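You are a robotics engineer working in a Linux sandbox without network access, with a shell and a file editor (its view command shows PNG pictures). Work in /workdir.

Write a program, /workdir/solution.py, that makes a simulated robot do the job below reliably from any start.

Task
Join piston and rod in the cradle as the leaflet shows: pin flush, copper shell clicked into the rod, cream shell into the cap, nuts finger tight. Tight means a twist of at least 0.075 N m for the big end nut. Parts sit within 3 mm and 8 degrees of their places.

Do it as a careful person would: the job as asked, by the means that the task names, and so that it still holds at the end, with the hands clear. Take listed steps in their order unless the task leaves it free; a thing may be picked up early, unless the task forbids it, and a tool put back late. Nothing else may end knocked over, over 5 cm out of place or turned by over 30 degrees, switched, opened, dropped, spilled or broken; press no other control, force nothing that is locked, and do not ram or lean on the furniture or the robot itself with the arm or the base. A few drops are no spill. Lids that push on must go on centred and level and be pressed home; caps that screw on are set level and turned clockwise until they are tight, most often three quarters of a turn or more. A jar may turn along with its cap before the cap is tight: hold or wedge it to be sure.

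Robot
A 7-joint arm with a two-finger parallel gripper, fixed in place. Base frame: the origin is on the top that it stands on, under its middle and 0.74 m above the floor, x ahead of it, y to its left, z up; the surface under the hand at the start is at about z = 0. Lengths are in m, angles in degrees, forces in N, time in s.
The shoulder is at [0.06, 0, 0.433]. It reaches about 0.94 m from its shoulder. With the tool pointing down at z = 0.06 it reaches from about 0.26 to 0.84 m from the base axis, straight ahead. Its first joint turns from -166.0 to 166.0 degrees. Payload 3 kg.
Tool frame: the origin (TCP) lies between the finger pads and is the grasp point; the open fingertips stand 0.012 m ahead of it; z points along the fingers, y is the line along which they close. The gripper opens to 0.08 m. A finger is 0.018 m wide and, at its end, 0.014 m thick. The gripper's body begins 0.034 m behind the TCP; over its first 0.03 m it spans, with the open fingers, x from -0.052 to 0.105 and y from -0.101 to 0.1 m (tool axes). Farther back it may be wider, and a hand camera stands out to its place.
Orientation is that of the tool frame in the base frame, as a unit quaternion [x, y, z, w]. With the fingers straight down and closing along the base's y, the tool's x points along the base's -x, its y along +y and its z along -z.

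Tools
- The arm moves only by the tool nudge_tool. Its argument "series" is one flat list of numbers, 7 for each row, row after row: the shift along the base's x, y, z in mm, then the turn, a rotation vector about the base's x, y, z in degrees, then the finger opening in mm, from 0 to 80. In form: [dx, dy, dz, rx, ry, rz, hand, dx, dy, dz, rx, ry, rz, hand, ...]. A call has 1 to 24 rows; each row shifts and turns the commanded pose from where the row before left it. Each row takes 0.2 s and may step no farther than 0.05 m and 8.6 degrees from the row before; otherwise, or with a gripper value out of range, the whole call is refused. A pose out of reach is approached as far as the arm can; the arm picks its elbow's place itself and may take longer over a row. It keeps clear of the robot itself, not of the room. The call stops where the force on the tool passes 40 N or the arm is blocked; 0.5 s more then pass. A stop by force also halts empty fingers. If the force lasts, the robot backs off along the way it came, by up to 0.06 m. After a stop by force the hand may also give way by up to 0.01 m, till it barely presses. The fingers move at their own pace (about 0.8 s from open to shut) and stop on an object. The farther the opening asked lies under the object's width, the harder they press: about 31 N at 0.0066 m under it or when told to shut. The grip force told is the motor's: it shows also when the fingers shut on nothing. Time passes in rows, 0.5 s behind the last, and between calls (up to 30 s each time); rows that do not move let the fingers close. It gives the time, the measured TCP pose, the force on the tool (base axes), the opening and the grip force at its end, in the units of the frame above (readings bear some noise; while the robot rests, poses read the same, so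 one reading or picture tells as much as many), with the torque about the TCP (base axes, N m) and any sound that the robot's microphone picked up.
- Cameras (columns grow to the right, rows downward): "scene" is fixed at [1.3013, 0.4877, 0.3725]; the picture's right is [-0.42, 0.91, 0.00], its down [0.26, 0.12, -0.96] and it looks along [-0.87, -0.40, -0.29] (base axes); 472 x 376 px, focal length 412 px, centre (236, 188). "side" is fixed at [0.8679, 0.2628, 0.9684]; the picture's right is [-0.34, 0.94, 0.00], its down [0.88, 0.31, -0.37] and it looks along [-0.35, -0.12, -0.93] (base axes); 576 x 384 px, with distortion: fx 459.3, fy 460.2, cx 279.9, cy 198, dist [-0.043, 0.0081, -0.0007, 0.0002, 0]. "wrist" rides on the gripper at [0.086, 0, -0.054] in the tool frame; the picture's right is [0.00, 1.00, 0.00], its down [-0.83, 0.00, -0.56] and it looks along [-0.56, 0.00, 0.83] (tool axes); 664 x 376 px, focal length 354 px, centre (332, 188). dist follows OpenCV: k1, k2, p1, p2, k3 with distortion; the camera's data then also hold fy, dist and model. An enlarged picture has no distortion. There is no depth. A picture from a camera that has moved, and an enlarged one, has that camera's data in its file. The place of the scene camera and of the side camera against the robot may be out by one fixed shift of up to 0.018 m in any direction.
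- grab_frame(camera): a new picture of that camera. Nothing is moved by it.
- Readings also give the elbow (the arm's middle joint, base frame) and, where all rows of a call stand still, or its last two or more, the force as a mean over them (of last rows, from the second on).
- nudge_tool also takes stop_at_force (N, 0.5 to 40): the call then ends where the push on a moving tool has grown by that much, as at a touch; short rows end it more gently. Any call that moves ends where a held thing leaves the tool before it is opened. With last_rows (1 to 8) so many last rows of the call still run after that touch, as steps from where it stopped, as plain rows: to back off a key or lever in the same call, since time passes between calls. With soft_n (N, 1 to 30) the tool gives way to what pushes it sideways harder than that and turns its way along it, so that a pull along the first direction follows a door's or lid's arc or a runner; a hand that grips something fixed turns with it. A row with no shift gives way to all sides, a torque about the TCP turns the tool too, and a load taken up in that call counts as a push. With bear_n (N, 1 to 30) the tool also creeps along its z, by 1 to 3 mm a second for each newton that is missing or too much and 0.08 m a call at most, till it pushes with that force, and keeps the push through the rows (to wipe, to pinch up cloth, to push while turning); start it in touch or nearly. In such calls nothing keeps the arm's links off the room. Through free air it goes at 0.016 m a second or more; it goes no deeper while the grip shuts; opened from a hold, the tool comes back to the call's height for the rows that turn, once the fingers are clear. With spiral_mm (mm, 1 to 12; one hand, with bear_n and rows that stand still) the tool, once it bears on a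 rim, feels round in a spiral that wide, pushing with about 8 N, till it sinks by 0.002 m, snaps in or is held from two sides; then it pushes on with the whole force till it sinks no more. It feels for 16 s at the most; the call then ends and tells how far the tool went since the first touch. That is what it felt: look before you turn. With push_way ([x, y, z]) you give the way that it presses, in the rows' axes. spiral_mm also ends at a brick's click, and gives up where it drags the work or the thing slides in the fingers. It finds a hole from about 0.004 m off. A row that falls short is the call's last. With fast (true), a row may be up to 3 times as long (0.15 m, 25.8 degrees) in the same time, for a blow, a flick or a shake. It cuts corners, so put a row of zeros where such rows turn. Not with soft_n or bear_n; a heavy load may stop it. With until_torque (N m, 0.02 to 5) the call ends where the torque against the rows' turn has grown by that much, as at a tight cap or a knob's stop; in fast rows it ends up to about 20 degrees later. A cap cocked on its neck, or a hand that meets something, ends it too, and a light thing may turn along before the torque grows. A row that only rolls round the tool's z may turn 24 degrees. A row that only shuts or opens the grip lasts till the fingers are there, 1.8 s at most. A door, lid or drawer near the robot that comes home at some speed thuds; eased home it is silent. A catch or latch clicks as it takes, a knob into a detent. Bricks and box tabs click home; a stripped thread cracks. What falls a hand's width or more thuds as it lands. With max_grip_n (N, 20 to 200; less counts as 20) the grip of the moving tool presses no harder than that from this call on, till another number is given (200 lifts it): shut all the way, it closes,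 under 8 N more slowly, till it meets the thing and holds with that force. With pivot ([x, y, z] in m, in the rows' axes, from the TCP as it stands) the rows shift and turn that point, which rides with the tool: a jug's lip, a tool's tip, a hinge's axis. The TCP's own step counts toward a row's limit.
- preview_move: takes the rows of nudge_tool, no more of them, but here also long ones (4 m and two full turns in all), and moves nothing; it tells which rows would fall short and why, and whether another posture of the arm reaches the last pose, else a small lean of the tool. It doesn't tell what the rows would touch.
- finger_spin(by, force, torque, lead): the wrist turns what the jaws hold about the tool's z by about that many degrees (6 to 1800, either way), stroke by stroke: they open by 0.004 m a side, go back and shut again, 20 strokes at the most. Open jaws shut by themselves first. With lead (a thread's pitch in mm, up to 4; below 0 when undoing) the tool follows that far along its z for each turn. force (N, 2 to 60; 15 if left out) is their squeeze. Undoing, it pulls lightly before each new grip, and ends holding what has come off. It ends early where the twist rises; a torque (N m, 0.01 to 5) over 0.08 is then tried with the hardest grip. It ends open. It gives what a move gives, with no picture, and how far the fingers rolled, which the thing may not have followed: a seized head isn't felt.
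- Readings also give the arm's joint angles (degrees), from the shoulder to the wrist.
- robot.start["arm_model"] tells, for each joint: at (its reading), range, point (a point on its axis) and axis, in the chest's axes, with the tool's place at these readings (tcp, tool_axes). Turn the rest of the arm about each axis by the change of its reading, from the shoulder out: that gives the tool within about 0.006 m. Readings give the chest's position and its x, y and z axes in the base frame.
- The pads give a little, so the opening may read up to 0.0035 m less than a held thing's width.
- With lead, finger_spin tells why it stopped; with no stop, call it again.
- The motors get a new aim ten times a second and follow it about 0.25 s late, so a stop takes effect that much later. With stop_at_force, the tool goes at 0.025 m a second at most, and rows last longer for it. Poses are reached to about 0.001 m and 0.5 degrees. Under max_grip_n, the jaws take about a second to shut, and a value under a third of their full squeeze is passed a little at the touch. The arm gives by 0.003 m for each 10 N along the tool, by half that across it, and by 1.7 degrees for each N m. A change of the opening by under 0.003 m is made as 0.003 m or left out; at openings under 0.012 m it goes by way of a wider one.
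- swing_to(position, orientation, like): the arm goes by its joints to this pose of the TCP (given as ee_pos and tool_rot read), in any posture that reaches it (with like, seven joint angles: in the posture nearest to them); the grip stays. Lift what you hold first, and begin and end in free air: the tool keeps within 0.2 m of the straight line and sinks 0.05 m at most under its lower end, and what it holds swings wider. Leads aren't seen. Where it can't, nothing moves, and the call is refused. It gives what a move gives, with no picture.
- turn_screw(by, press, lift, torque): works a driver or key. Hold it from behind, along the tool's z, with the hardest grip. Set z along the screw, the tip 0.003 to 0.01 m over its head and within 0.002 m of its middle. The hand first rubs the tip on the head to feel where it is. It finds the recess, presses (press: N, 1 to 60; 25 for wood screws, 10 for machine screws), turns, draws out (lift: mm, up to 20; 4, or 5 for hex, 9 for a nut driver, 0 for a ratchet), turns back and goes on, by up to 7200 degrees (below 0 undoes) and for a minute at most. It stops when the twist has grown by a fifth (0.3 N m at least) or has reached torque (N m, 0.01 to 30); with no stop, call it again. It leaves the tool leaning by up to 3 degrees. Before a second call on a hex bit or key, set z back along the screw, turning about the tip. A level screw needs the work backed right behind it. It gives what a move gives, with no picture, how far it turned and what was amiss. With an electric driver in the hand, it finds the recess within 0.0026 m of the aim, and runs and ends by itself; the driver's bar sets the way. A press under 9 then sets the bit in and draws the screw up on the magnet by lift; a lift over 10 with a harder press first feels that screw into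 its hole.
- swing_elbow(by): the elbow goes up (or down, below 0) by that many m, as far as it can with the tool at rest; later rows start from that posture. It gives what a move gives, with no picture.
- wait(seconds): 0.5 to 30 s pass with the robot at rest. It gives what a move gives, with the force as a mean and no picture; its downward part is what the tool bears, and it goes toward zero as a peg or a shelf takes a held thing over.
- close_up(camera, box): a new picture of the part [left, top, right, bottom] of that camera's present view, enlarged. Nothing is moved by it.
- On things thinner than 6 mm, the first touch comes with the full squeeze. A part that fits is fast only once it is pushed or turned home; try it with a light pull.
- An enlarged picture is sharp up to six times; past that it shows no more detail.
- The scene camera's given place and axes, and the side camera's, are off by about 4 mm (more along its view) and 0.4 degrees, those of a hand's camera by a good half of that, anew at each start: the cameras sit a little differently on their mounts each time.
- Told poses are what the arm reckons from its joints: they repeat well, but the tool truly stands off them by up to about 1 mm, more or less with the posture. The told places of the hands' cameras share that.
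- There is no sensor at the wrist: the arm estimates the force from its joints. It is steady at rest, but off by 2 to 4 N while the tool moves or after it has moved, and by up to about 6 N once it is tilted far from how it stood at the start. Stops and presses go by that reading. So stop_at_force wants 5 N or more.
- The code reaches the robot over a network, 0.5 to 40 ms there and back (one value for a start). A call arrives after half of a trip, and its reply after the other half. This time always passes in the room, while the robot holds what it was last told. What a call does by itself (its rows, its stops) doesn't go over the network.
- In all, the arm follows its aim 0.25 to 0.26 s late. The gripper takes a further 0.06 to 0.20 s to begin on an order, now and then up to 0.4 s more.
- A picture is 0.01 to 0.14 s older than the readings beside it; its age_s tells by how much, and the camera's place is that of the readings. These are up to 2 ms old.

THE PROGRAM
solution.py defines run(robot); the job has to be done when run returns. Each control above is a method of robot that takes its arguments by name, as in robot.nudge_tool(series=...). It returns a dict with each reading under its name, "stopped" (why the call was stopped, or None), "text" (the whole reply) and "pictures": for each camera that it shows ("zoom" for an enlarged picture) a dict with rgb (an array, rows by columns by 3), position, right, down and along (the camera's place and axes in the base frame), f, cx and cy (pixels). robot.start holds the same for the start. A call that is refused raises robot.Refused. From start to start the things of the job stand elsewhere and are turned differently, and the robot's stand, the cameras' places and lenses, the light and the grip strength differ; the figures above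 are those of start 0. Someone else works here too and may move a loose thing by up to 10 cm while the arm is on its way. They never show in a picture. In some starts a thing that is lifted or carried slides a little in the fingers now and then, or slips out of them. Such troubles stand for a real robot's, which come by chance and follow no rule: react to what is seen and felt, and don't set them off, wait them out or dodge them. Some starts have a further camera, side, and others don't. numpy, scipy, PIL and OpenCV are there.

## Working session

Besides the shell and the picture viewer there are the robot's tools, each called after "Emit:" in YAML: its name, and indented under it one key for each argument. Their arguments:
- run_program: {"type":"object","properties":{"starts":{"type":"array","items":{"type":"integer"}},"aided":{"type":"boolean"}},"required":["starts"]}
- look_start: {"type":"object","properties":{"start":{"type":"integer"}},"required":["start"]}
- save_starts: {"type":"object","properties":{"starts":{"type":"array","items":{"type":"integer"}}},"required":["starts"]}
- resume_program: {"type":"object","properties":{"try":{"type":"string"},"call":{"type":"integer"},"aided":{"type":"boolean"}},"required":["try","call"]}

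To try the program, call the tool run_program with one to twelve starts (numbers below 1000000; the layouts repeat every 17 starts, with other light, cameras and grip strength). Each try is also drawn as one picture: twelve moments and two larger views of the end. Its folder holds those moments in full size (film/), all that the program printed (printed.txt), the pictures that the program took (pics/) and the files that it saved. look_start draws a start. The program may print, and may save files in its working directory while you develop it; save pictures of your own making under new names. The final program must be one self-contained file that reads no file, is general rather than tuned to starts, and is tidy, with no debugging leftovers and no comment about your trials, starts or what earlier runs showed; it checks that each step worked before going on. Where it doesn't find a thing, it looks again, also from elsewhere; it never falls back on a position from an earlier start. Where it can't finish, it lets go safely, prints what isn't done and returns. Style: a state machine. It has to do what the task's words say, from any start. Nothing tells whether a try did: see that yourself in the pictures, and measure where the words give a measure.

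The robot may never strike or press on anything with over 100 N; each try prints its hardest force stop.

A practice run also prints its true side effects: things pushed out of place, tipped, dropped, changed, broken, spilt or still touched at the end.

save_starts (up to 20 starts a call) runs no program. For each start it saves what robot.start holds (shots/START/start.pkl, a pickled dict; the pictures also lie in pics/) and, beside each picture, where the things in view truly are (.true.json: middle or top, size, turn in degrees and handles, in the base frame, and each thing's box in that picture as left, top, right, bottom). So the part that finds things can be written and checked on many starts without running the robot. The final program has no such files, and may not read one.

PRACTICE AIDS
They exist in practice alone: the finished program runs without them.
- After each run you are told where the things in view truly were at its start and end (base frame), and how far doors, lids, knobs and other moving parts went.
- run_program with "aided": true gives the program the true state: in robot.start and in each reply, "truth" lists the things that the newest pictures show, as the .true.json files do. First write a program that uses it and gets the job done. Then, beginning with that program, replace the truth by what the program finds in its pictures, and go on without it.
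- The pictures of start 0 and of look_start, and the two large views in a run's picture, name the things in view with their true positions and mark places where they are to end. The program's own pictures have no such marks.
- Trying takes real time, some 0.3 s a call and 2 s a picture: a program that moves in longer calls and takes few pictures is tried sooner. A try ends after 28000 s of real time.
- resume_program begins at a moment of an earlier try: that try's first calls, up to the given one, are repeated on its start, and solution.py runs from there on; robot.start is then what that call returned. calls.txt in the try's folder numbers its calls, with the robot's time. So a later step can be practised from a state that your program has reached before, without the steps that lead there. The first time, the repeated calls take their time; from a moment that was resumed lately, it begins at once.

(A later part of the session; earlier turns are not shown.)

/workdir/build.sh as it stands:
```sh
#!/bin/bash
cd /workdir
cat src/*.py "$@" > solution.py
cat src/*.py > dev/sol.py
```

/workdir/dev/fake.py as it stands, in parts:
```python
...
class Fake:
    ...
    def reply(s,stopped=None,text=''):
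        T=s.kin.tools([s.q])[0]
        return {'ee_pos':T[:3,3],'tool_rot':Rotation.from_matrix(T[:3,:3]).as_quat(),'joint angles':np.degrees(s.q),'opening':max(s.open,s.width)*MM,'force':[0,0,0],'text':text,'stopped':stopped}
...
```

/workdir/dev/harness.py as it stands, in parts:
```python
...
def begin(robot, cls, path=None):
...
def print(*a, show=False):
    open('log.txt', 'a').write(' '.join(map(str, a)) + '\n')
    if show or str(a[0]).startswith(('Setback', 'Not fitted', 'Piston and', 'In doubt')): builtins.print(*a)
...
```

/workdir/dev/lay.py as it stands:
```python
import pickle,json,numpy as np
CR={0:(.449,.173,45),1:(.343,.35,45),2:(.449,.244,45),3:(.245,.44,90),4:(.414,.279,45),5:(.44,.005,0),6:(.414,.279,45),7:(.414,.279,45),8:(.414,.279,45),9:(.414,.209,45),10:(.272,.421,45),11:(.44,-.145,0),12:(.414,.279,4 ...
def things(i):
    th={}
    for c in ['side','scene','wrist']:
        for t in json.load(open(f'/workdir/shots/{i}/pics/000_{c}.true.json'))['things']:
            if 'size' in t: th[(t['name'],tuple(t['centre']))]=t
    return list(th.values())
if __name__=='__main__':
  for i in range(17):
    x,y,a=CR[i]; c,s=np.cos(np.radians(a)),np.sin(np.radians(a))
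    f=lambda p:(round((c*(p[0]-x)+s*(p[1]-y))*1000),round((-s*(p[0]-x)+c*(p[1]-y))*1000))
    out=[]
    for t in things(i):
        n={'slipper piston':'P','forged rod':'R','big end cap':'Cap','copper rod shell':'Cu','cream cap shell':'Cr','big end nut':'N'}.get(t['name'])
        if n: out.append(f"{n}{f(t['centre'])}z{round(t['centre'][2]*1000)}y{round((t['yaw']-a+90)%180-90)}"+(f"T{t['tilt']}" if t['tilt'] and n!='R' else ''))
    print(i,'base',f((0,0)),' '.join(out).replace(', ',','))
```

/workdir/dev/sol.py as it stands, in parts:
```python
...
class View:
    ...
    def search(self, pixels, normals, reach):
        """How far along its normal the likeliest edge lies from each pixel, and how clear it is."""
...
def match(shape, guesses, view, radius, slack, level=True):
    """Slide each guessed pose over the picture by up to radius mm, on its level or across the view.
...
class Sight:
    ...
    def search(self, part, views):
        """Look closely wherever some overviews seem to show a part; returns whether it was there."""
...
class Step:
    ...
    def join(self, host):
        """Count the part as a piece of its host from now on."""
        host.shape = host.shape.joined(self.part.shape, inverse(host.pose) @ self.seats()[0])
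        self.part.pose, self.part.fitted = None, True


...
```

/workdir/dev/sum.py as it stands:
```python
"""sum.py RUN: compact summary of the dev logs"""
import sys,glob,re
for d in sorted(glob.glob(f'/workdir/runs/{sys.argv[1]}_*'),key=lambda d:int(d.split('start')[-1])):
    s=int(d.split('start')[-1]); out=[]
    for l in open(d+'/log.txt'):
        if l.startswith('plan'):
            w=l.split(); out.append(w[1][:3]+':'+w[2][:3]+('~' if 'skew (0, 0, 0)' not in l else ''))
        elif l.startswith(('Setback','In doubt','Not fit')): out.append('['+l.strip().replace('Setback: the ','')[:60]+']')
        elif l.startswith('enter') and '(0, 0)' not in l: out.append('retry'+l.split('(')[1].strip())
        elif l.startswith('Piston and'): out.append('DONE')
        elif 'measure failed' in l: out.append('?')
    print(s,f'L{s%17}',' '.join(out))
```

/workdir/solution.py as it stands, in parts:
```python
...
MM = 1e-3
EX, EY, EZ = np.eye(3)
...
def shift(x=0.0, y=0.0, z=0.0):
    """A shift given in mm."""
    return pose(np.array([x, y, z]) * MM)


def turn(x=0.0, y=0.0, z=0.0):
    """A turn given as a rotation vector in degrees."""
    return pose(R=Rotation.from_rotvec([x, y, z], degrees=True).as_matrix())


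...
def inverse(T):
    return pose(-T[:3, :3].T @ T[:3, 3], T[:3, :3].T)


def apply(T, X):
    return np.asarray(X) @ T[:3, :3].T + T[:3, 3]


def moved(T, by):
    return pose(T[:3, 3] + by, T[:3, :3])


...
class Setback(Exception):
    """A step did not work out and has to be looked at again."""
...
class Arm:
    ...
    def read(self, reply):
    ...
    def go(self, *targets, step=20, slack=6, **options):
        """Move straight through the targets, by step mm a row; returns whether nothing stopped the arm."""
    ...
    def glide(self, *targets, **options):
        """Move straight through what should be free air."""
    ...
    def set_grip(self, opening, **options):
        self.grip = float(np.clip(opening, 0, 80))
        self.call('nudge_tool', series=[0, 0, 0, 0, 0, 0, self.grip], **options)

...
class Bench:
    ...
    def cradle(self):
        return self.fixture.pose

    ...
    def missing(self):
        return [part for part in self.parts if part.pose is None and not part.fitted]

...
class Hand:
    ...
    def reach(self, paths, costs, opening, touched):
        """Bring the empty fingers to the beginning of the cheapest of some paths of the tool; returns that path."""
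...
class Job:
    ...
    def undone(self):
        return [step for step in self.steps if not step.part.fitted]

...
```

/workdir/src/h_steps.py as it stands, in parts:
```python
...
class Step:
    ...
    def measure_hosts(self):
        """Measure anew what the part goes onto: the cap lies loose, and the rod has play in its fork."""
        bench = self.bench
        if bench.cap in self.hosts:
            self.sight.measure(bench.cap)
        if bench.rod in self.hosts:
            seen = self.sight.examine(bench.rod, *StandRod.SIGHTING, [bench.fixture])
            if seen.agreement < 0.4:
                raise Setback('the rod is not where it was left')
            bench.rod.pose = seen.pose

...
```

```bash
cd /workdir/dev && (timeout 570 python3 fake.py 0 1 2 3 4 5 6 7 > /tmp/f1.txt 2>&1 &  timeout 570 python3 fake.py 8 9 10 11 12 13 14 15 16 > /tmp/f2.txt 2>&1; wait); cat /tmp/f1.txt /tmp/f2.txt | cut -c1-300
```

```text
0 OK 69s swings 204 | Sea:pis c2.6 7s | Sta:rod c3.7 | Ins:pin c3.4 | Lay:cop c3.6 | Cli:cop c2.1 | Lay:cre c2.8 | Cli:cre c0.8 | Lay:cap c5.1 7s | Fit:cap c2.0 | Lay:fir c3.6 | Run:fir c2.1 | Run:sec c2.1
1 OK 67s swings 215 | Sea:pis c2.8 | Sta:rod c4.0 | Ins:pin c4.4 | Lay:cop c4.3 | Cli:cop c2.2 | Lay:cre c4.7 | Cli:cre c0.4 | Lay:cap c8.9 6s | Fit:cap c1.7 | Lay:fir c5.1 | Run:fir c1.9 | Lay:sec c3.2 | Run:sec c1.9
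2 OK 50s swings 178 | Sea:pis c3.0 | Sta:rod c3.9 | Ins:pin c3.8 | Cli:cop c2.1 | Cli:cre c0.7 | Lay:cap c6.1 7s | Fit:cap c2.0 | Run:fir c2.0 | Lay:sec c5.5 | Run:sec c1.9
3 OK 71s swings 226 | Sea:pis c3.0 | Sta:rod c4.0 | Ins:pin c4.3 | Lay:cop c3.6 | Cli:cop c2.3 | Lay:cap c3.4 | Cli:cre c0.8 | Lay:cap c4.3 7s | Fit:cap c2.2 | Lay:fir c3.2 | Run:fir c2.3 | Lay:sec c3.5 | Lay:sec c8.1 | Run:sec c2.3
4 OK 52s swings 172 | Sea:pis c3.2 | Sta:rod c3.9 | Ins:pin c3.8 | Cli:cop c2.1 | Lay:cap c3.8 | Cli:cre c0.8 | Lay:cap c7.7 7s | Fit:cap c1.9 | Run:fir c1.9 | Run:sec c2.1
5 OK 55s swings 193 | Sea:pis c3.4 | Sta:rod c4.0 | Ins:pin c3.3 | Lay:cop c4.9 | Cli:cop c2.3 | Lay:cre c4.0 | Cli:cre c1.7 | Lay:cap c5.7 | Fit:cap c1.5 | Run:fir c4.8 | Run:sec c2.5
6 OK 63s swings 179 | Sea:pis c2.4 | Sta:rod c3.9 | Ins:pin c4.6 | Cli:cop c2.1 | Lay:cre c4.1 7s | Cli:cre c1.0 8s | Lay:cap c7.2 11s | Fit:cap c1.9 | Run:fir c2.0 | Run:sec c2.0
7 OK 55s swings 180 | Sea:pis c2.8 | Sta:rod c3.8 | Ins:pin c3.9 | Lay:cop c3.9 | Cli:cop c2.0 | Cli:cre c2.2 | Lay:cap c6.3 7s | Fit:cap c1.9 | Run:fir c2.2 | Run:sec c4.3
8 OK 74s swings 211 | Sea:pis c3.2 | Cle:cop c9.1 skew 11s | Cle:sec c5.9 skew 7s | Sta:rod c3.9 | Ins:pin c3.6 | Cli:cop c3.1 | Lay:cap c5.1 | Cli:cre c1.0 | Lay:cap c7.2 7s | Fit:cap c1.9 | Lay:fir c3.6 | Run:fir c2.0 | Run:sec c5.0
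9 OK 57s swings 196 | Sea:pis c2.4 | Sta:rod c3.7 | Ins:pin c3.5 | Lay:cop c3.9 | Cli:cop c2.2 | Lay:cre c3.2 | Cli:cre c0.6 | Lay:cap c5.2 6s | Fit:cap c1.7 | Run:fir c3.6 | Lay:sec c3.0 | Run:sec c2.1
10 OK 55s swings 189 | Lay:pis c4.4 | Sea:pis c2.4 | Sta:rod c4.8 | Lay:pin c7.5 | Ins:pin c0.7 | Cli:cop c2.1 | Cli:cre c0.8 | Lay:cap c8.5 7s | Fit:cap c2.2 | Run:fir c2.1 | Run:sec c2.0
11 OK 52s swings 177 | Sea:pis c3.0 | Sta:rod c3.7 | Ins:pin c3.7 | Cli:cop c2.3 | Cli:cre c0.8 | Lay:cap c6.5 7s | Fit:cap c1.6 | Run:fir c2.4 | Lay:sec c2.8 7s | Run:sec c2.1
12 OK 61s swings 191 | Sea:pis c5.2 | Sta:rod c3.8 | Ins:pin c3.8 | Cli:cop c3.6 | Cli:cre c0.8 | Lay:cap c3.9 8s | Fit:cap c1.9 | Lay:fir c4.1 | Run:fir c2.0 | Lay:sec c5.6 | Run:sec c2.0
13 OK 68s swings 210 | Sea:pis c2.2 | Sta:rod c4.1 | Ins:pin c3.6 | Lay:cop c2.8 | Cli:cop c2.3 | Lay:cre c3.2 | Cli:cre c0.8 | Lay:cap c3.4 | Lay:cap c5.7 7s | Fit:cap c2.4 | Run:fir c2.1 | Lay:sec c3.0 | Run:sec c2.1
14 OK 62s swings 196 | Sea:pis c2.5 | Sta:rod c4.0 | Ins:pin c4.5 | Lay:cop c4.7 | Cli:cop c2.0 | Lay:cap c5.3 | Cli:cre c0.9 | Lay:cap c6.9 7s | Fit:cap c2.0 | Run:fir c2.0 | Lay:sec c4.3 | Run:sec c2.1
15 OK 62s swings 175 | Sea:pis c2.7 | Lay:rod c7.7 | Sta:rod c3.2 | Ins:pin c3.0 | Cli:cop c2.3 | Lay:cap c3.9 | Cli:cre c0.7 | Lay:cap c6.3 8s | Fit:cap c1.9 | Run:fir c2.0 | Run:sec c2.1
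16 OK 61s swings 182 | Sea:pis c3.1 | Sta:rod c3.9 | Ins:pin c3.1 | Lay:cop c3.6 | Cli:cop c2.2 | Cli:cre c0.7 | Lay:cap c6.3 7s | Fit:cap c1.7 | Lay:fir c3.6 | Run:fir c2.1 | Run:sec c2.3
```

```bash
cd /workdir; python3 - <<'EOF'
import glob,re
for f in sorted(glob.glob('/workdir/runs/02[7-9]_*/log.txt')+glob.glob('/workdir/runs/03[01]_*/log.txt')):
    k=0
    for l in open(f):
        if l.startswith('plan'): k=0; cur=' '.join(l.split()[1:3])+' '+re.search(r'w[\d.]+',l)[0]+' '+re.search(r'tilt.*?> \S+',l)[0]
        m=re.match(r'  track (.*?) \[(\d+)\] ([\d.]+)/(-?\d+) moved (.*?\]) (.*?\])',l)
        if m:
            k+=1
            if float(m[3])<(0.6 if k==1 else 0.5): print(f.split('/')[-2],cur,'look',k,m[2],m[3],m[4],m[5],m[6])
EOF
```

```text
027_start117 StandRod rod w25.8 tilt -10 > 80 look 2 188 0.49 35 [1.96 0.02 4.37] [ 0.    1.71 -0.02]
028_start208 SeatPiston piston w54 tilt -28 > -28 look 2 126 0.49 13 [ 0.19 -0.1  -0.19] [ 0.83 -0.02  0.03]
028_start212 RunNut second w13 tilt 0 > 7 look 6 557 0.23 -40 [-0.12 -0.18  2.15] [135.63 117.64  -0.23]
028_start220 SeatPiston piston w54 tilt -28 > -28 look 2 138 0.48 12 [ 0.12 -0.67 -0.27] [ 0.63 -0.02  0.03]
028_start220 StandRod rod w25.8 tilt -10 > 80 look 2 170 0.44 22 [-0.49  0.44  6.28] [ 0.07  4.08 -0.07]
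029_start311 LayDown copper w43 tilt -60 > 30 look 1 367 0.49 61 [-0.21 -0.13 -0.68] [ 0.08 -0.11  0.15]
029_start320 StandRod rod w25.8 tilt -10 > 80 look 2 270 0.39 10 [1.67 0.31 8.15] [-0.01  6.49 -0.01]
030_start408 SeatPiston piston w54 tilt -28 > -28 look 2 130 0.49 13 [-0.07  0.53  0.09] [ 0.5   0.04 -0.03]
030_start408 StandRod rod w25.8 tilt -10 > 80 look 1 150 0.59 81 [-0.27 -0.03 -0.27] [ 0.07  0.01 -0.14]
031_start513 LayDown second w15 tilt -46 > 44 look 2 880 0.26 -24 [-2.37  1.63 -1.64] [-0.05  0.1  32.71]
031_start513 LayDown second w15 tilt -46 > 44 look 3 1065 0.16 -51 [-0.13 -0.15 -1.81] [ 0.42 -0.39  0.66]
031_start515 StandRod rod w25.8 tilt -10 > 80 look 8 181 0.48 32 [ 0.01  0.01 -0.06] [ 0.02 -0.01 -0.01]
031_start523 StandRod rod w25.8 tilt -2 > 88 look 2 159 0.39 10 [ 1.53  0.09 10.57] [0.02 4.9  0.  ]
031_start523 StandRod rod w13 tilt 86 > 85 look 1 209 0.58 42 [-0.06 -0.2  -0.12] [0.38 0.27 0.06]
```

```bash
cd /workdir && sed -i 's/            if seen.agreement < 0.4:\n                raise Setback(.the rod is not/X/' src/h_steps.py && python3 - <<'EOF'
s=open('/workdir/src/h_steps.py').read()
old="""            if seen.agreement < 0.4:
                raise Setback('the rod is not where it was left')"""
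assert old in s
open('/workdir/src/h_steps.py','w').write(s.replace(old,old.replace('0.4','0.48')))
EOF
cat > dev/r_shove.py <<'EOF'

class Shove(Dev):
    done = set()
    def choose(self):
        n = len(self.undone())
        if n in (7, 4) and n not in self.done and not self.bench.missing():
            self.done.add(n)
            self.shove(14 if n == 7 else 9)
        return super().choose()
    def shove(self, mm):
        b, arm = self.bench, self.arm
        paths = []
        for side in (0, 90, -90):
            for x in (-40, -20, 20, 40):
                for roll in (90, -90, 0, 180):
                    T = b.cradle @ turn(z=side) @ shift(x, -98, 27) @ turn(z=roll) @ turn(y=180)
                    paths.append([moved(T, EZ * 0.05), T])
        up, low = self.hand.reach(paths, 0, 0, [b.piston])
        arm.glide(low)
        x, y, _ = apply(inverse(b.cradle), low[:3, 3])
        way = -b.cradle[:3, :3] @ (np.array([np.sign(x), 0, 0]) if abs(x) > abs(y) else np.array([0, np.sign(y), 0]))
        arm.go(moved(low, way * (mm + 7) * MM), step=3, slack=30)
        print('shoved', arm.force, arm.reply['stopped'], show=True)
        arm.go(low); arm.go(up); arm.set_grip(60)
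def run(robot):
    try: begin(robot, Shove).run()
    except Exception: print(traceback.format_exc(), show=True)
EOF
./build.sh dev/harness.py dev/r_shove.py && python3 -c "import ast;ast.parse(open('/workdir/solution.py').read())"
```

```text
(no output)
```

Emit:
run_program:
  starts: [514,516,517,521,540]

```text
start 514: the program ran to its end; ended at 1227 s after 605 calls; force stops 0; side effects: none; picture: runs/035_start514/film.png
truly, at the start (base frame, m): slipper piston middle [0.262, 0.134, 0.036], turned 45.0 degrees; forged rod middle [0.344, 0.068, 0.022], turned -52.0 degrees; bright piston pin middle [0.569, 0.449, 0.02], turned -42.0 degrees; big end cap middle [0.445, 0.419, 0.027], turned -160.0 degrees; copper rod shell middle [0.591, 0.276, 0.023], turned -63.0 degrees; cream cap shell middle [0.465, 0.108, 0.023], turned 58.0 degrees; big end nut middle [0.57, 0.155, 0.007], turned 156.0 degrees; big end nut middle [0.515, 0.418, 0.019], turned -18.0 degrees; piston job board middle [0.428, 0.265, 0.012], turned 45.0 degrees; piston cradle middle [0.414, 0.279, 0.089], turned 45.0 degrees
truly, at the end (base frame, m): slipper piston middle [0.414, 0.279, 0.069], turned 44.0 degrees; forged rod middle [0.408, 0.284, 0.132], turned -136.0 degrees; bright piston pin middle [0.414, 0.279, 0.071], turned 134.0 degrees; big end cap middle [0.403, 0.29, 0.19], turned -136.0 degrees; copper rod shell middle [0.405, 0.287, 0.164], turned 44.0 degrees; cream cap shell middle [0.403, 0.29, 0.186], turned 44.0 degrees; big end nut middle [0.422, 0.27, 0.205], turned 117.0 degrees; big end nut middle [0.382, 0.312, 0.198], turned -62.0 degrees; piston cradle middle [0.414, 0.28, 0.089], turned 45.0 degrees; piston job board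 middle [0.428, 0.265, 0.012], turned 45.0 degrees; piston leaflet middle [0.227, 0.453, 0.133], turned 46.0 degrees
shoved [-29.3 -23.7  10.6] None
shoved [ 10.2 -14.   -0.4] None
Piston and rod are joined.

start 516: the program ran to its end; ended at 1300 s after 614 calls; force stops 0; side effects: none; picture: runs/035_start516/film.png
truly, at the start (base frame, m): slipper piston middle [0.562, 0.227, 0.036], turned -59.0 degrees; forged rod middle [0.344, 0.068, 0.022], turned -57.0 degrees; bright piston pin middle [0.569, 0.449, 0.02], turned -43.0 degrees; big end cap middle [0.285, 0.197, 0.027], turned -54.0 degrees; copper rod shell middle [0.688, 0.283, 0.011], turned 37.0 degrees; cream cap shell middle [0.731, 0.339, 0.011], turned 138.0 degrees; big end nut middle [0.545, 0.379, 0.019], turned 32.0 degrees; big end nut middle [0.495, 0.419, 0.019], turned 106.0 degrees
truly, at the end (base frame, m): slipper piston middle [0.414, 0.279, 0.069], turned -135.0 degrees; forged rod middle [0.408, 0.284, 0.132], turned -136.0 degrees; bright piston pin middle [0.414, 0.279, 0.071], turned 134.0 degrees; big end cap middle [0.402, 0.289, 0.19], turned 44.0 degrees; copper rod shell middle [0.405, 0.287, 0.164], turned 44.0 degrees; cream cap shell middle [0.403, 0.289, 0.186], turned 43.0 degrees; big end nut middle [0.422, 0.27, 0.205], turned 160.0 degrees; big end nut middle [0.382, 0.312, 0.198], turned 61.0 degrees; piston cradle middle [0.414, 0.28, 0.089], turned 45.0 degrees; piston job board middle [0.428, 0.265, 0.012], turned 45.0 degrees; piston leaflet middle [0.183, 0.431, 0.133], turned 42.0 degrees
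shoved [-28.  -19.2   7.5] None
shoved [-13.4 -14.3   4.8] None
Piston and rod are joined.

start 517: the program ran to its end; ended at 1344 s after 731 calls; force stops 0; side effects: none; picture: runs/035_start517/film.png
truly, at the start (base frame, m): slipper piston middle [0.273, 0.211, 0.036], turned -168.0 degrees; forged rod middle [0.344, 0.068, 0.022], turned -52.0 degrees; bright piston pin middle [0.569, 0.449, 0.02], turned -41.0 degrees; big end cap middle [0.496, 0.183, 0.027], turned 169.0 degrees; copper rod shell middle [0.506, 0.374, 0.023], turned 141.0 degrees; cream cap shell middle [0.443, 0.435, 0.023], turned 18.0 degrees; big end nut middle [0.755, 0.339, 0.007], turned 176.0 degrees; big end nut middle [0.523, 0.1, 0.007], turned 127.0 degrees; piston leaflet middle [0.241, 0.549, 0.133], turned 52.0 degrees; piston cradle middle [0.414, 0.279, 0.089], turned 45.0 degrees; piston job board middle [0.428, 0.265, 0.012], turned 45.0 degrees
truly, at the end (base frame, m): slipper piston middle [0.414, 0.279, 0.069], turned -136.0 degrees; forged rod middle [0.408, 0.284, 0.132], turned -136.0 degrees; bright piston pin middle [0.414, 0.279, 0.071], turned 134.0 degrees; big end cap middle [0.403, 0.29, 0.19], turned -136.0 degrees; copper rod shell middle [0.405, 0.287, 0.164], turned -137.0 degrees; cream cap shell middle [0.403, 0.29, 0.186], turned -135.0 degrees; big end nut middle [0.422, 0.27, 0.205], turned 176.0 degrees; big end nut middle [0.382, 0.312, 0.197], turned 118.0 degrees; piston cradle middle [0.414, 0.28, 0.089], turned 45.0 degrees; piston job board middle [0.428, 0.265, 0.012], turned 45.0 degrees; piston leaflet middle [0.241, 0.549, 0.133], turned 52.0 degrees
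shoved [-27.8 -20.4   7.2] None
Setback: the rod does not go in.
shoved [-18.3 -19.2   7.6] None
Piston and rod are joined.

start 521: the program ran to its end; ended at 1187 s after 598 calls; force stops 0; side effects: none; picture: runs/035_start521/film.png
truly, at the start (base frame, m): slipper piston middle [0.23, -0.14, 0.036], turned 0.0 degrees; forged rod middle [0.241, -0.245, 0.022], turned -98.0 degrees; bright piston pin middle [0.67, -0.135, 0.02], turned -87.0 degrees; big end cap middle [0.581, -0.101, 0.027], turned -57.0 degrees; copper rod shell middle [0.598, -0.176, 0.023], turned 74.0 degrees; cream cap shell middle [0.622, -0.354, 0.011], turned 136.0 degrees; big end nut middle [0.507, -0.283, 0.019], turned 94.0 degrees; big end nut middle [0.453, -0.336, 0.007], turned 57.0 degrees; piston cradle middle [0.44, -0.145, 0.089], turned 0.0 degrees; piston job board middle [0.44, -0.165, 0.012], turned 0.0 degrees
truly, at the end (base frame, m): slipper piston middle [0.44, -0.146, 0.069], turned -1.0 degrees; forged rod middle [0.44, -0.138, 0.132], turned 179.0 degrees; bright piston pin middle [0.44, -0.146, 0.071], turned 89.0 degrees; big end cap middle [0.44, -0.13, 0.19], turned -1.0 degrees; copper rod shell middle [0.44, -0.134, 0.164], turned 179.0 degrees; cream cap shell middle [0.44, -0.13, 0.186], turned 179.0 degrees; big end nut middle [0.44, -0.158, 0.205], turned 74.0 degrees; big end nut middle [0.441, -0.1, 0.198], turned 17.0 degrees; piston cradle middle [0.44, -0.145, 0.089], turned 0.0 degrees; piston job board middle [0.44, -0.165, 0.012], turned 0.0 degrees; piston leaflet middle [0.446, 0.127, 0.133], turned -5.0 degrees
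shoved [-33.7   6.    3.8] None
shoved [-25.3   0.    5.7] None
Piston and rod are joined.

start 540: the program ran to its end; ended at 1472 s after 744 calls; force stops 0; side effects: none; picture: runs/035_start540/film.png
truly, at the start (base frame, m): slipper piston middle [0.34, 0.23, 0.036], turned 90.0 degrees; forged rod middle [0.445, 0.241, 0.022], turned -12.0 degrees; bright piston pin middle [0.335, 0.67, 0.02], turned 3.0 degrees; big end cap middle [0.508, 0.571, 0.027], turned 15.0 degrees; copper rod shell middle [0.36, 0.33, 0.023], turned -92.0 degrees; cream cap shell middle [0.391, 0.575, 0.023], turned -4.0 degrees; big end nut middle [0.466, 0.361, 0.019], turned -14.0 degrees; big end nut middle [0.534, 0.47, 0.007], turned 176.0 degrees; piston leaflet middle [0.087, 0.458, 0.133], turned 89.0 degrees; piston cradle middle [0.345, 0.44, 0.089], turned 90.0 degrees; piston job board middle [0.365, 0.44, 0.012], turned 90.0 degrees
truly, at the end (base frame, m): slipper piston middle [0.344, 0.44, 0.069], turned 89.0 degrees; forged rod middle [0.336, 0.44, 0.132], turned 88.0 degrees; bright piston pin middle [0.344, 0.441, 0.071], turned -1.0 degrees; big end cap middle [0.328, 0.44, 0.19], turned 88.0 degrees; copper rod shell middle [0.332, 0.44, 0.164], turned -92.0 degrees; cream cap shell middle [0.329, 0.44, 0.186], turned 88.0 degrees; big end nut middle [0.298, 0.441, 0.198], turned -73.0 degrees; big end nut middle [0.356, 0.439, 0.205], turned 163.0 degrees; piston cradle middle [0.343, 0.44, 0.089], turned 89.0 degrees; piston job board middle [0.365, 0.44, 0.012], turned 90.0 degrees; piston leaflet middle [0.087, 0.458, 0.133], turned 89.0 degrees
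shoved [21.2 -2.4 -4.9] None
Setback: the copper shell is not where it seemed to be.
shoved [ -3.4 -23.3   6.4] None
Piston and rod are joined.
```

```bash
cd /workdir && python3 dev/sum.py 035; sed -n '/inspect piston/,/inspect rod/p' runs/035_start517/log.txt | sed -E 's/stopped in row ([0-9]+).*/row \1/; s/\{.stop_at_force.: 6\}//; s/T \[[^]]*\]//; s/sway.*//' | cut -c1-170 | grep -v "^push rod 2" | head -80; grep -h "cradle fit" runs/035_*/log.txt; for s in 514 516 521 540; do sed -n '/plan StandRod/,/inspect rod/p' runs/035_start$s/log.txt | grep "^push" | tr '\n' ' '; echo; done
```

```text
514 L4 ? Sea:pis Sta:rod Ins:pin Cli:cop Lay:cap Cli:cre Lay:cap Fit:cap Run:fir Run:sec DONE
516 L6 Sea:pis Sta:rod Ins:pin Cli:cop Lay:cre Cli:cre Lay:cap Fit:cap Run:fir Run:sec DONE
517 L7 Sea:pis Sta:rod [rod does not go in.] Sta:rod Ins:pin Lay:cop Cli:cop Cli:cre Lay:cap Fit:cap Run:fir Lay:sec Run:sec DONE
521 L11 Sea:pis Sta:rod Ins:pin Cli:cop Cli:cre Lay:cap Fit:cap Run:fir Lay:sec Run:sec DONE
540 L13 Sea:pis Sta:rod Ins:pin ? [copper shell is not where it seemed to be.] Cli:cop Lay:cre Cli:cre Lay:cap Lay:cap Fit:cap Run:fir Lay:sec Run:sec DONE
inspect piston [ 0.08 -0.25  0.5 ] [-0.11  0.11 -0.1 ]
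shoved [-27.8 -20.4   7.2] None
== saved 143 t 209.2 real 227 cpu 61
  measure rod [146, 149] 0.81/342 [-198.99 -100.32   22.21] up [-1.  0.  0.] moved [-0.14  0.11  0.07]
plan StandRod rod cost 4.1 w25.8 skew (0, 0, 0) tilt -10 > 80 [ -23.   31.   23.  154.  -77.   19. -150.] [ 40.  60.  -0.  75.  -6. 125.  -8.]
  track rod [152] 0.75/135 moved [ 0.39 -0.14 -0.42] [-0.01 -0.06 -0.07] 
  track rod [162] 0.65/76 moved [ 0.25 -0.01  0.08] [-0.02  0.23  0.02] 
  track rod [164] 0.66/78 moved [-0.28 -0.02 -0.31] [ 0.08 -0.01  0.02] 
 #166 nudge_tool [  0.    0.  -27.5  -0.   -0.    0. ] g0  [420.  281.4 156.4] F [-1.3, -3.2, -1.3]  o25.7/35.8  row 4
  track rod [168] 0.69/83 moved [0.   0.11 0.17] [-0.06 -0.11  0.03] 
 #170 nudge_tool [  0.    0.  -27.5  -0.   -0.    0. ] g0  [420.2 281.4 156.5] F [-0.8, -1.8, -1.9]  o25.7/36.2  row 4
  track rod [172] 0.68/82 moved [ 0.09  0.03 -0.19] [ 0.02  0.01 -0.  ] 
 #174 nudge_tool [  0.    0.  -27.5  -0.   -0.    0. ] g0  [420.1 280.7 156.4] F [-0.2, 0.4, -0.2]  o25.7/36.0  row 4
  track rod [176] 0.69/85 moved [-0.19 -0.    0.11] [ 0.05  0.   -0.  ] 
 #178 nudge_tool [  0.    0.  -27.5   0.   -0.    0. ] g0  [420.2 281.5 156.5] F [-2.2, -1.3, -0.3]  o25.7/35.5  row 4
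  track rod [180] 0.67/79 moved [-0.11 -0.1  -0.23] [0.08 0.05 0.03] 
 #182 nudge_tool [  0.    0.  -27.5  -0.   -0.    0. ] g0  [419.2 279.9 156.4] F [-1.2, -1.2, 0.8]  o25.7/36.1  row 4
  track rod [184] 0.63/71 moved [0.   0.04 0.24] [-0.08 -0.29  0.02] 
 #186 nudge_tool [  0.    0.  -27.5   0.    0.   -0. ] g0  [420.6 281.9 156.5] F [-1.8, -1.8, -0.5]  o25.7/36.1  row 4
  track rod [188] 0.63/71 moved [0.35 0.03 0.21] [-0.02  0.12 -0.02] 
 #190 nudge_tool [  0.    0.  -27.5   0.    0.   -0. ] g0  [420.3 281.4 156.3] F [-1.7, -3.3, -0.6]  o25.7/35.9  row 4
  track rod [192] 0.68/81 moved [ 0.03 -0.01 -0.34] [0.04 0.18 0.  ] 
 #194 nudge_tool [  0.    0.  -27.5   0.    0.    0. ] g0  [420.6 282.  156.3] F [0.1, -1.2, -1.3]  o25.7/36.0  row 4
  track rod [196] 0.69/84 moved [-0.49 -0.08  0.1 ] [ 0.07  0.02 -0.01] 
 #198 nudge_tool [  0.    0.  -27.5  -0.    0.    0. ] g0  [419.8 280.3 156.2] F [-0.3, -1.6, -0.8]  o25.7/35.9  row 4
  track rod [200] 0.66/77 moved [ 0.34 -0.07 -0.02] [-0.   -0.86  0.03] 
 #202 nudge_tool [  0.    0.  -27.5   0.    0.   -0. ] g0  [420.5 281.8 156.2] F [-1.2, -0.7, -1.0]  o25.7/36.0  row 4
  track rod [204] 0.65/76 moved [ 0.13 -0.06  0.05] [0.02 0.01 0.  ] 
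 #206 nudge_tool [  0.    0.  -27.5   0.   -0.    0. ] g0  [419.1 279.4 156.1] F [-0.2, -0.7, 0.6]  o25.7/35.5  row 3
  track rod [208] 0.66/77 moved [ 0.01  0.07 -0.15] [-0.07  0.06  0.01] 
 #210 nudge_tool [  0.    0.  -27.5   0.    0.   -0. ] g0  [421.5 282.7 156.2] F [-1.4, -0.7, -0.6]  o25.7/35.9  row 4
  track rod [212] 0.66/79 moved [0.1  0.11 0.22] [-0.09  0.06 -0.06] 
 #214 nudge_tool [  0.    0.  -27.5  -0.   -0.   -0. ] g0  [418.7 280.5 156.5] F [-1.0, -1.6, 0.3]  o25.7/35.8  row 3
  track rod [216] 0.69/86 moved [-0.03 -0.09  0.09] [ 0.02 -0.04  0.  ] 
 #218 nudge_tool [  0.    0.  -27.5  -0.   -0.    0. ] g0  [421.7 282.3 156.4] F [-0.5, -1.4, 0.2]  o25.7/36.3  row 4
  track rod [220] 0.67/81 moved [-0.11  0.09 -0.08] [-0.12  0.01  0.02] 
 #222 nudge_tool [  0.    0.  -27.5  -0.   -0.    0. ] g0  [418.3 280.  156.5] F [-2.2, -1.1, -1.0]  o25.7/35.7  row 3
  track rod [224] 0.66/79 moved [ 0.33 -0.01  0.11] [-0.02 -0.02 -0.02] 
 #226 nudge_tool [  0.    0.  -27.5  -0.   -0.    0. ] g0  [422.3 283.3 156.2] F [-2.8, -1.6, -0.7]  o25.7/36.1  row 4
  track rod [228] 0.68/83 moved [-0.37  0.06 -0.28] [-0.04  0.01 -0.01] 
 #230 nudge_tool [  0.    0.  -27.5   0.    0.    0. ] g0  [418.6 279.6 156.2] F [-1.2, -2.5, 0.0]  o25.7/36.3  row 3
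  track rod [232] 0.68/82 moved [ 0.01 -0.07 -0.04] [ 0.09  0.02 -0.08] 
 #234 nudge_tool [  0.    0.  -27.5  -0.   -0.   -0. ] g0  [421.7 283.1 156.2] F [-1.2, -2.6, 0.5]  o25.7/35.7  row 4
  track rod [236] 0.66/78 moved [0.01 0.01 0.1 ] [-0.02  0.08  0.07] 
 #238 nudge_tool [  0.    0.  -27.5  -0.   -0.    0. ] g0  [418.1 279.2 156.3] F [-1.4, -3.1, -0.9]  o25.7/36.2  row 4
  track rod [240] 0.69/85 moved [0.03 0.03 0.24] [-0.02 -0.14 -0.  ] 
 #242 nudge_tool [  0.    0.  -27.5  -0.   -0.   -0. ] g0  [421.6 283.6 156.6] F [-1.2, -1.5, -3.2]  o25.7/36.1  row 4
Setback: the rod does not go in.
push rod 0.54 0.4
  cradle fit 255 0.90/261 [0.68 0.03]
  cradle fit 255 0.90/261 [0.68 0.03]
== saved 255 t 326.1 real 360 cpu 80
  track piston [257, 259] 0.78/225 moved [ 0.17 -0.16  0.5 ] [-0.09  0.03 -0.06] 
inspect piston [ 0.16 -0.19  0.5 ] [-0.09  0.03 -0.06]
== saved 259 t 330.9 real 364 cpu 81
  measure rod [262, 265] 0.85/385 [-198.61 -100.3    21.76] up [-1.  0.  0.] moved [ 0.96  0.5  -0.7 ]
plan StandRod rod cost 6.2 w25.8 skew (0, 0, 0) tilt 14 > -76 [-17.  30.  21. 153. -66.  22.  23.] [  26.   59.   18.   79.  -14.  122. -178.]
  track rod [269] 0.88/132 moved [0.27 0.07 0.25] [0.05 0.01 0.13] 
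  track rod [279] 0.77/47 moved [-0.24  0.04 -0.47] [-0.01  1.19  0.01] 
  track rod [281] 0.79/49 moved [0.54 0.05 0.27] [-0.01 -0.32  0.  ] 
push rod 0.4 0.4
push rod 1.16 0.3
  track rod [288, 291] 0.78/266 moved [ 0.45  0.49 -0.5 ] [-0.1   0.13  0.07] 
inspect rod [ 0.32  0.39 -0.5 ] [-0.1   0.13  0.07]
inspect piston [-0.   -0.43  0.37] [-0.04 -0.02 -1.11]
  track rod [717, 720] 0.70/142 moved [-0.21  0.34 -0.51] [-0.5   0.2  -1.15] 
inspect rod [-0.44 -0.21 -0.51] [-0.5   0.2  -1.15]
  cradle fit 255 0.90/261 [0.68 0.03]
  cradle fit 255 0.90/261 [0.68 0.03]
  cradle fit 233 0.94/227 [1.77 0.42]
  cradle fit 233 0.94/225 [1.79 0.42]
push rod 24.1 0.2 push rod 24.21 0.3 push rod 0.73 0.3 push rod 0.36 0.5 
push rod 24.54 0.2 push rod 0.32 0.2 push rod 0.46 0.3 
push rod 0.31 0.3 push rod 0.34 0.3 
push rod 0.42 0.3 push rod 0.43 0.1 
```

```bash
cd /workdir; cat build.sh; wc -l src/*.py; ls runs | tail -15
```

```text
#!/bin/bash
cd /workdir
cat src/*.py "$@" > solution.py
cat src/*.py > dev/sol.py
   251 src/a_geometry.py
    83 src/b_models.py
   285 src/c_vision.py
   296 src/d_arm.py
   184 src/e_bench.py
   219 src/f_sight.py
   207 src/g_hand.py
   474 src/h_steps.py
   140 src/i_job.py
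  2139 total
031_start511
031_start513
031_start515
031_start518
031_start519
031_start523
031_start524
032_start515
033_start515
034_start515
035_start514
035_start516
035_start517
035_start521
035_start540
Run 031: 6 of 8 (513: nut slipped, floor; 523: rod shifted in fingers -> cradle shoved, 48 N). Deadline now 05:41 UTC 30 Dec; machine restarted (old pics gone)
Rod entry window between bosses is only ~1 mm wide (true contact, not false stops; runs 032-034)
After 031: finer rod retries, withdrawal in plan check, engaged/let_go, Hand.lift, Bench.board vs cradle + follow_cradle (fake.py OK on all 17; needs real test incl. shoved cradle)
```

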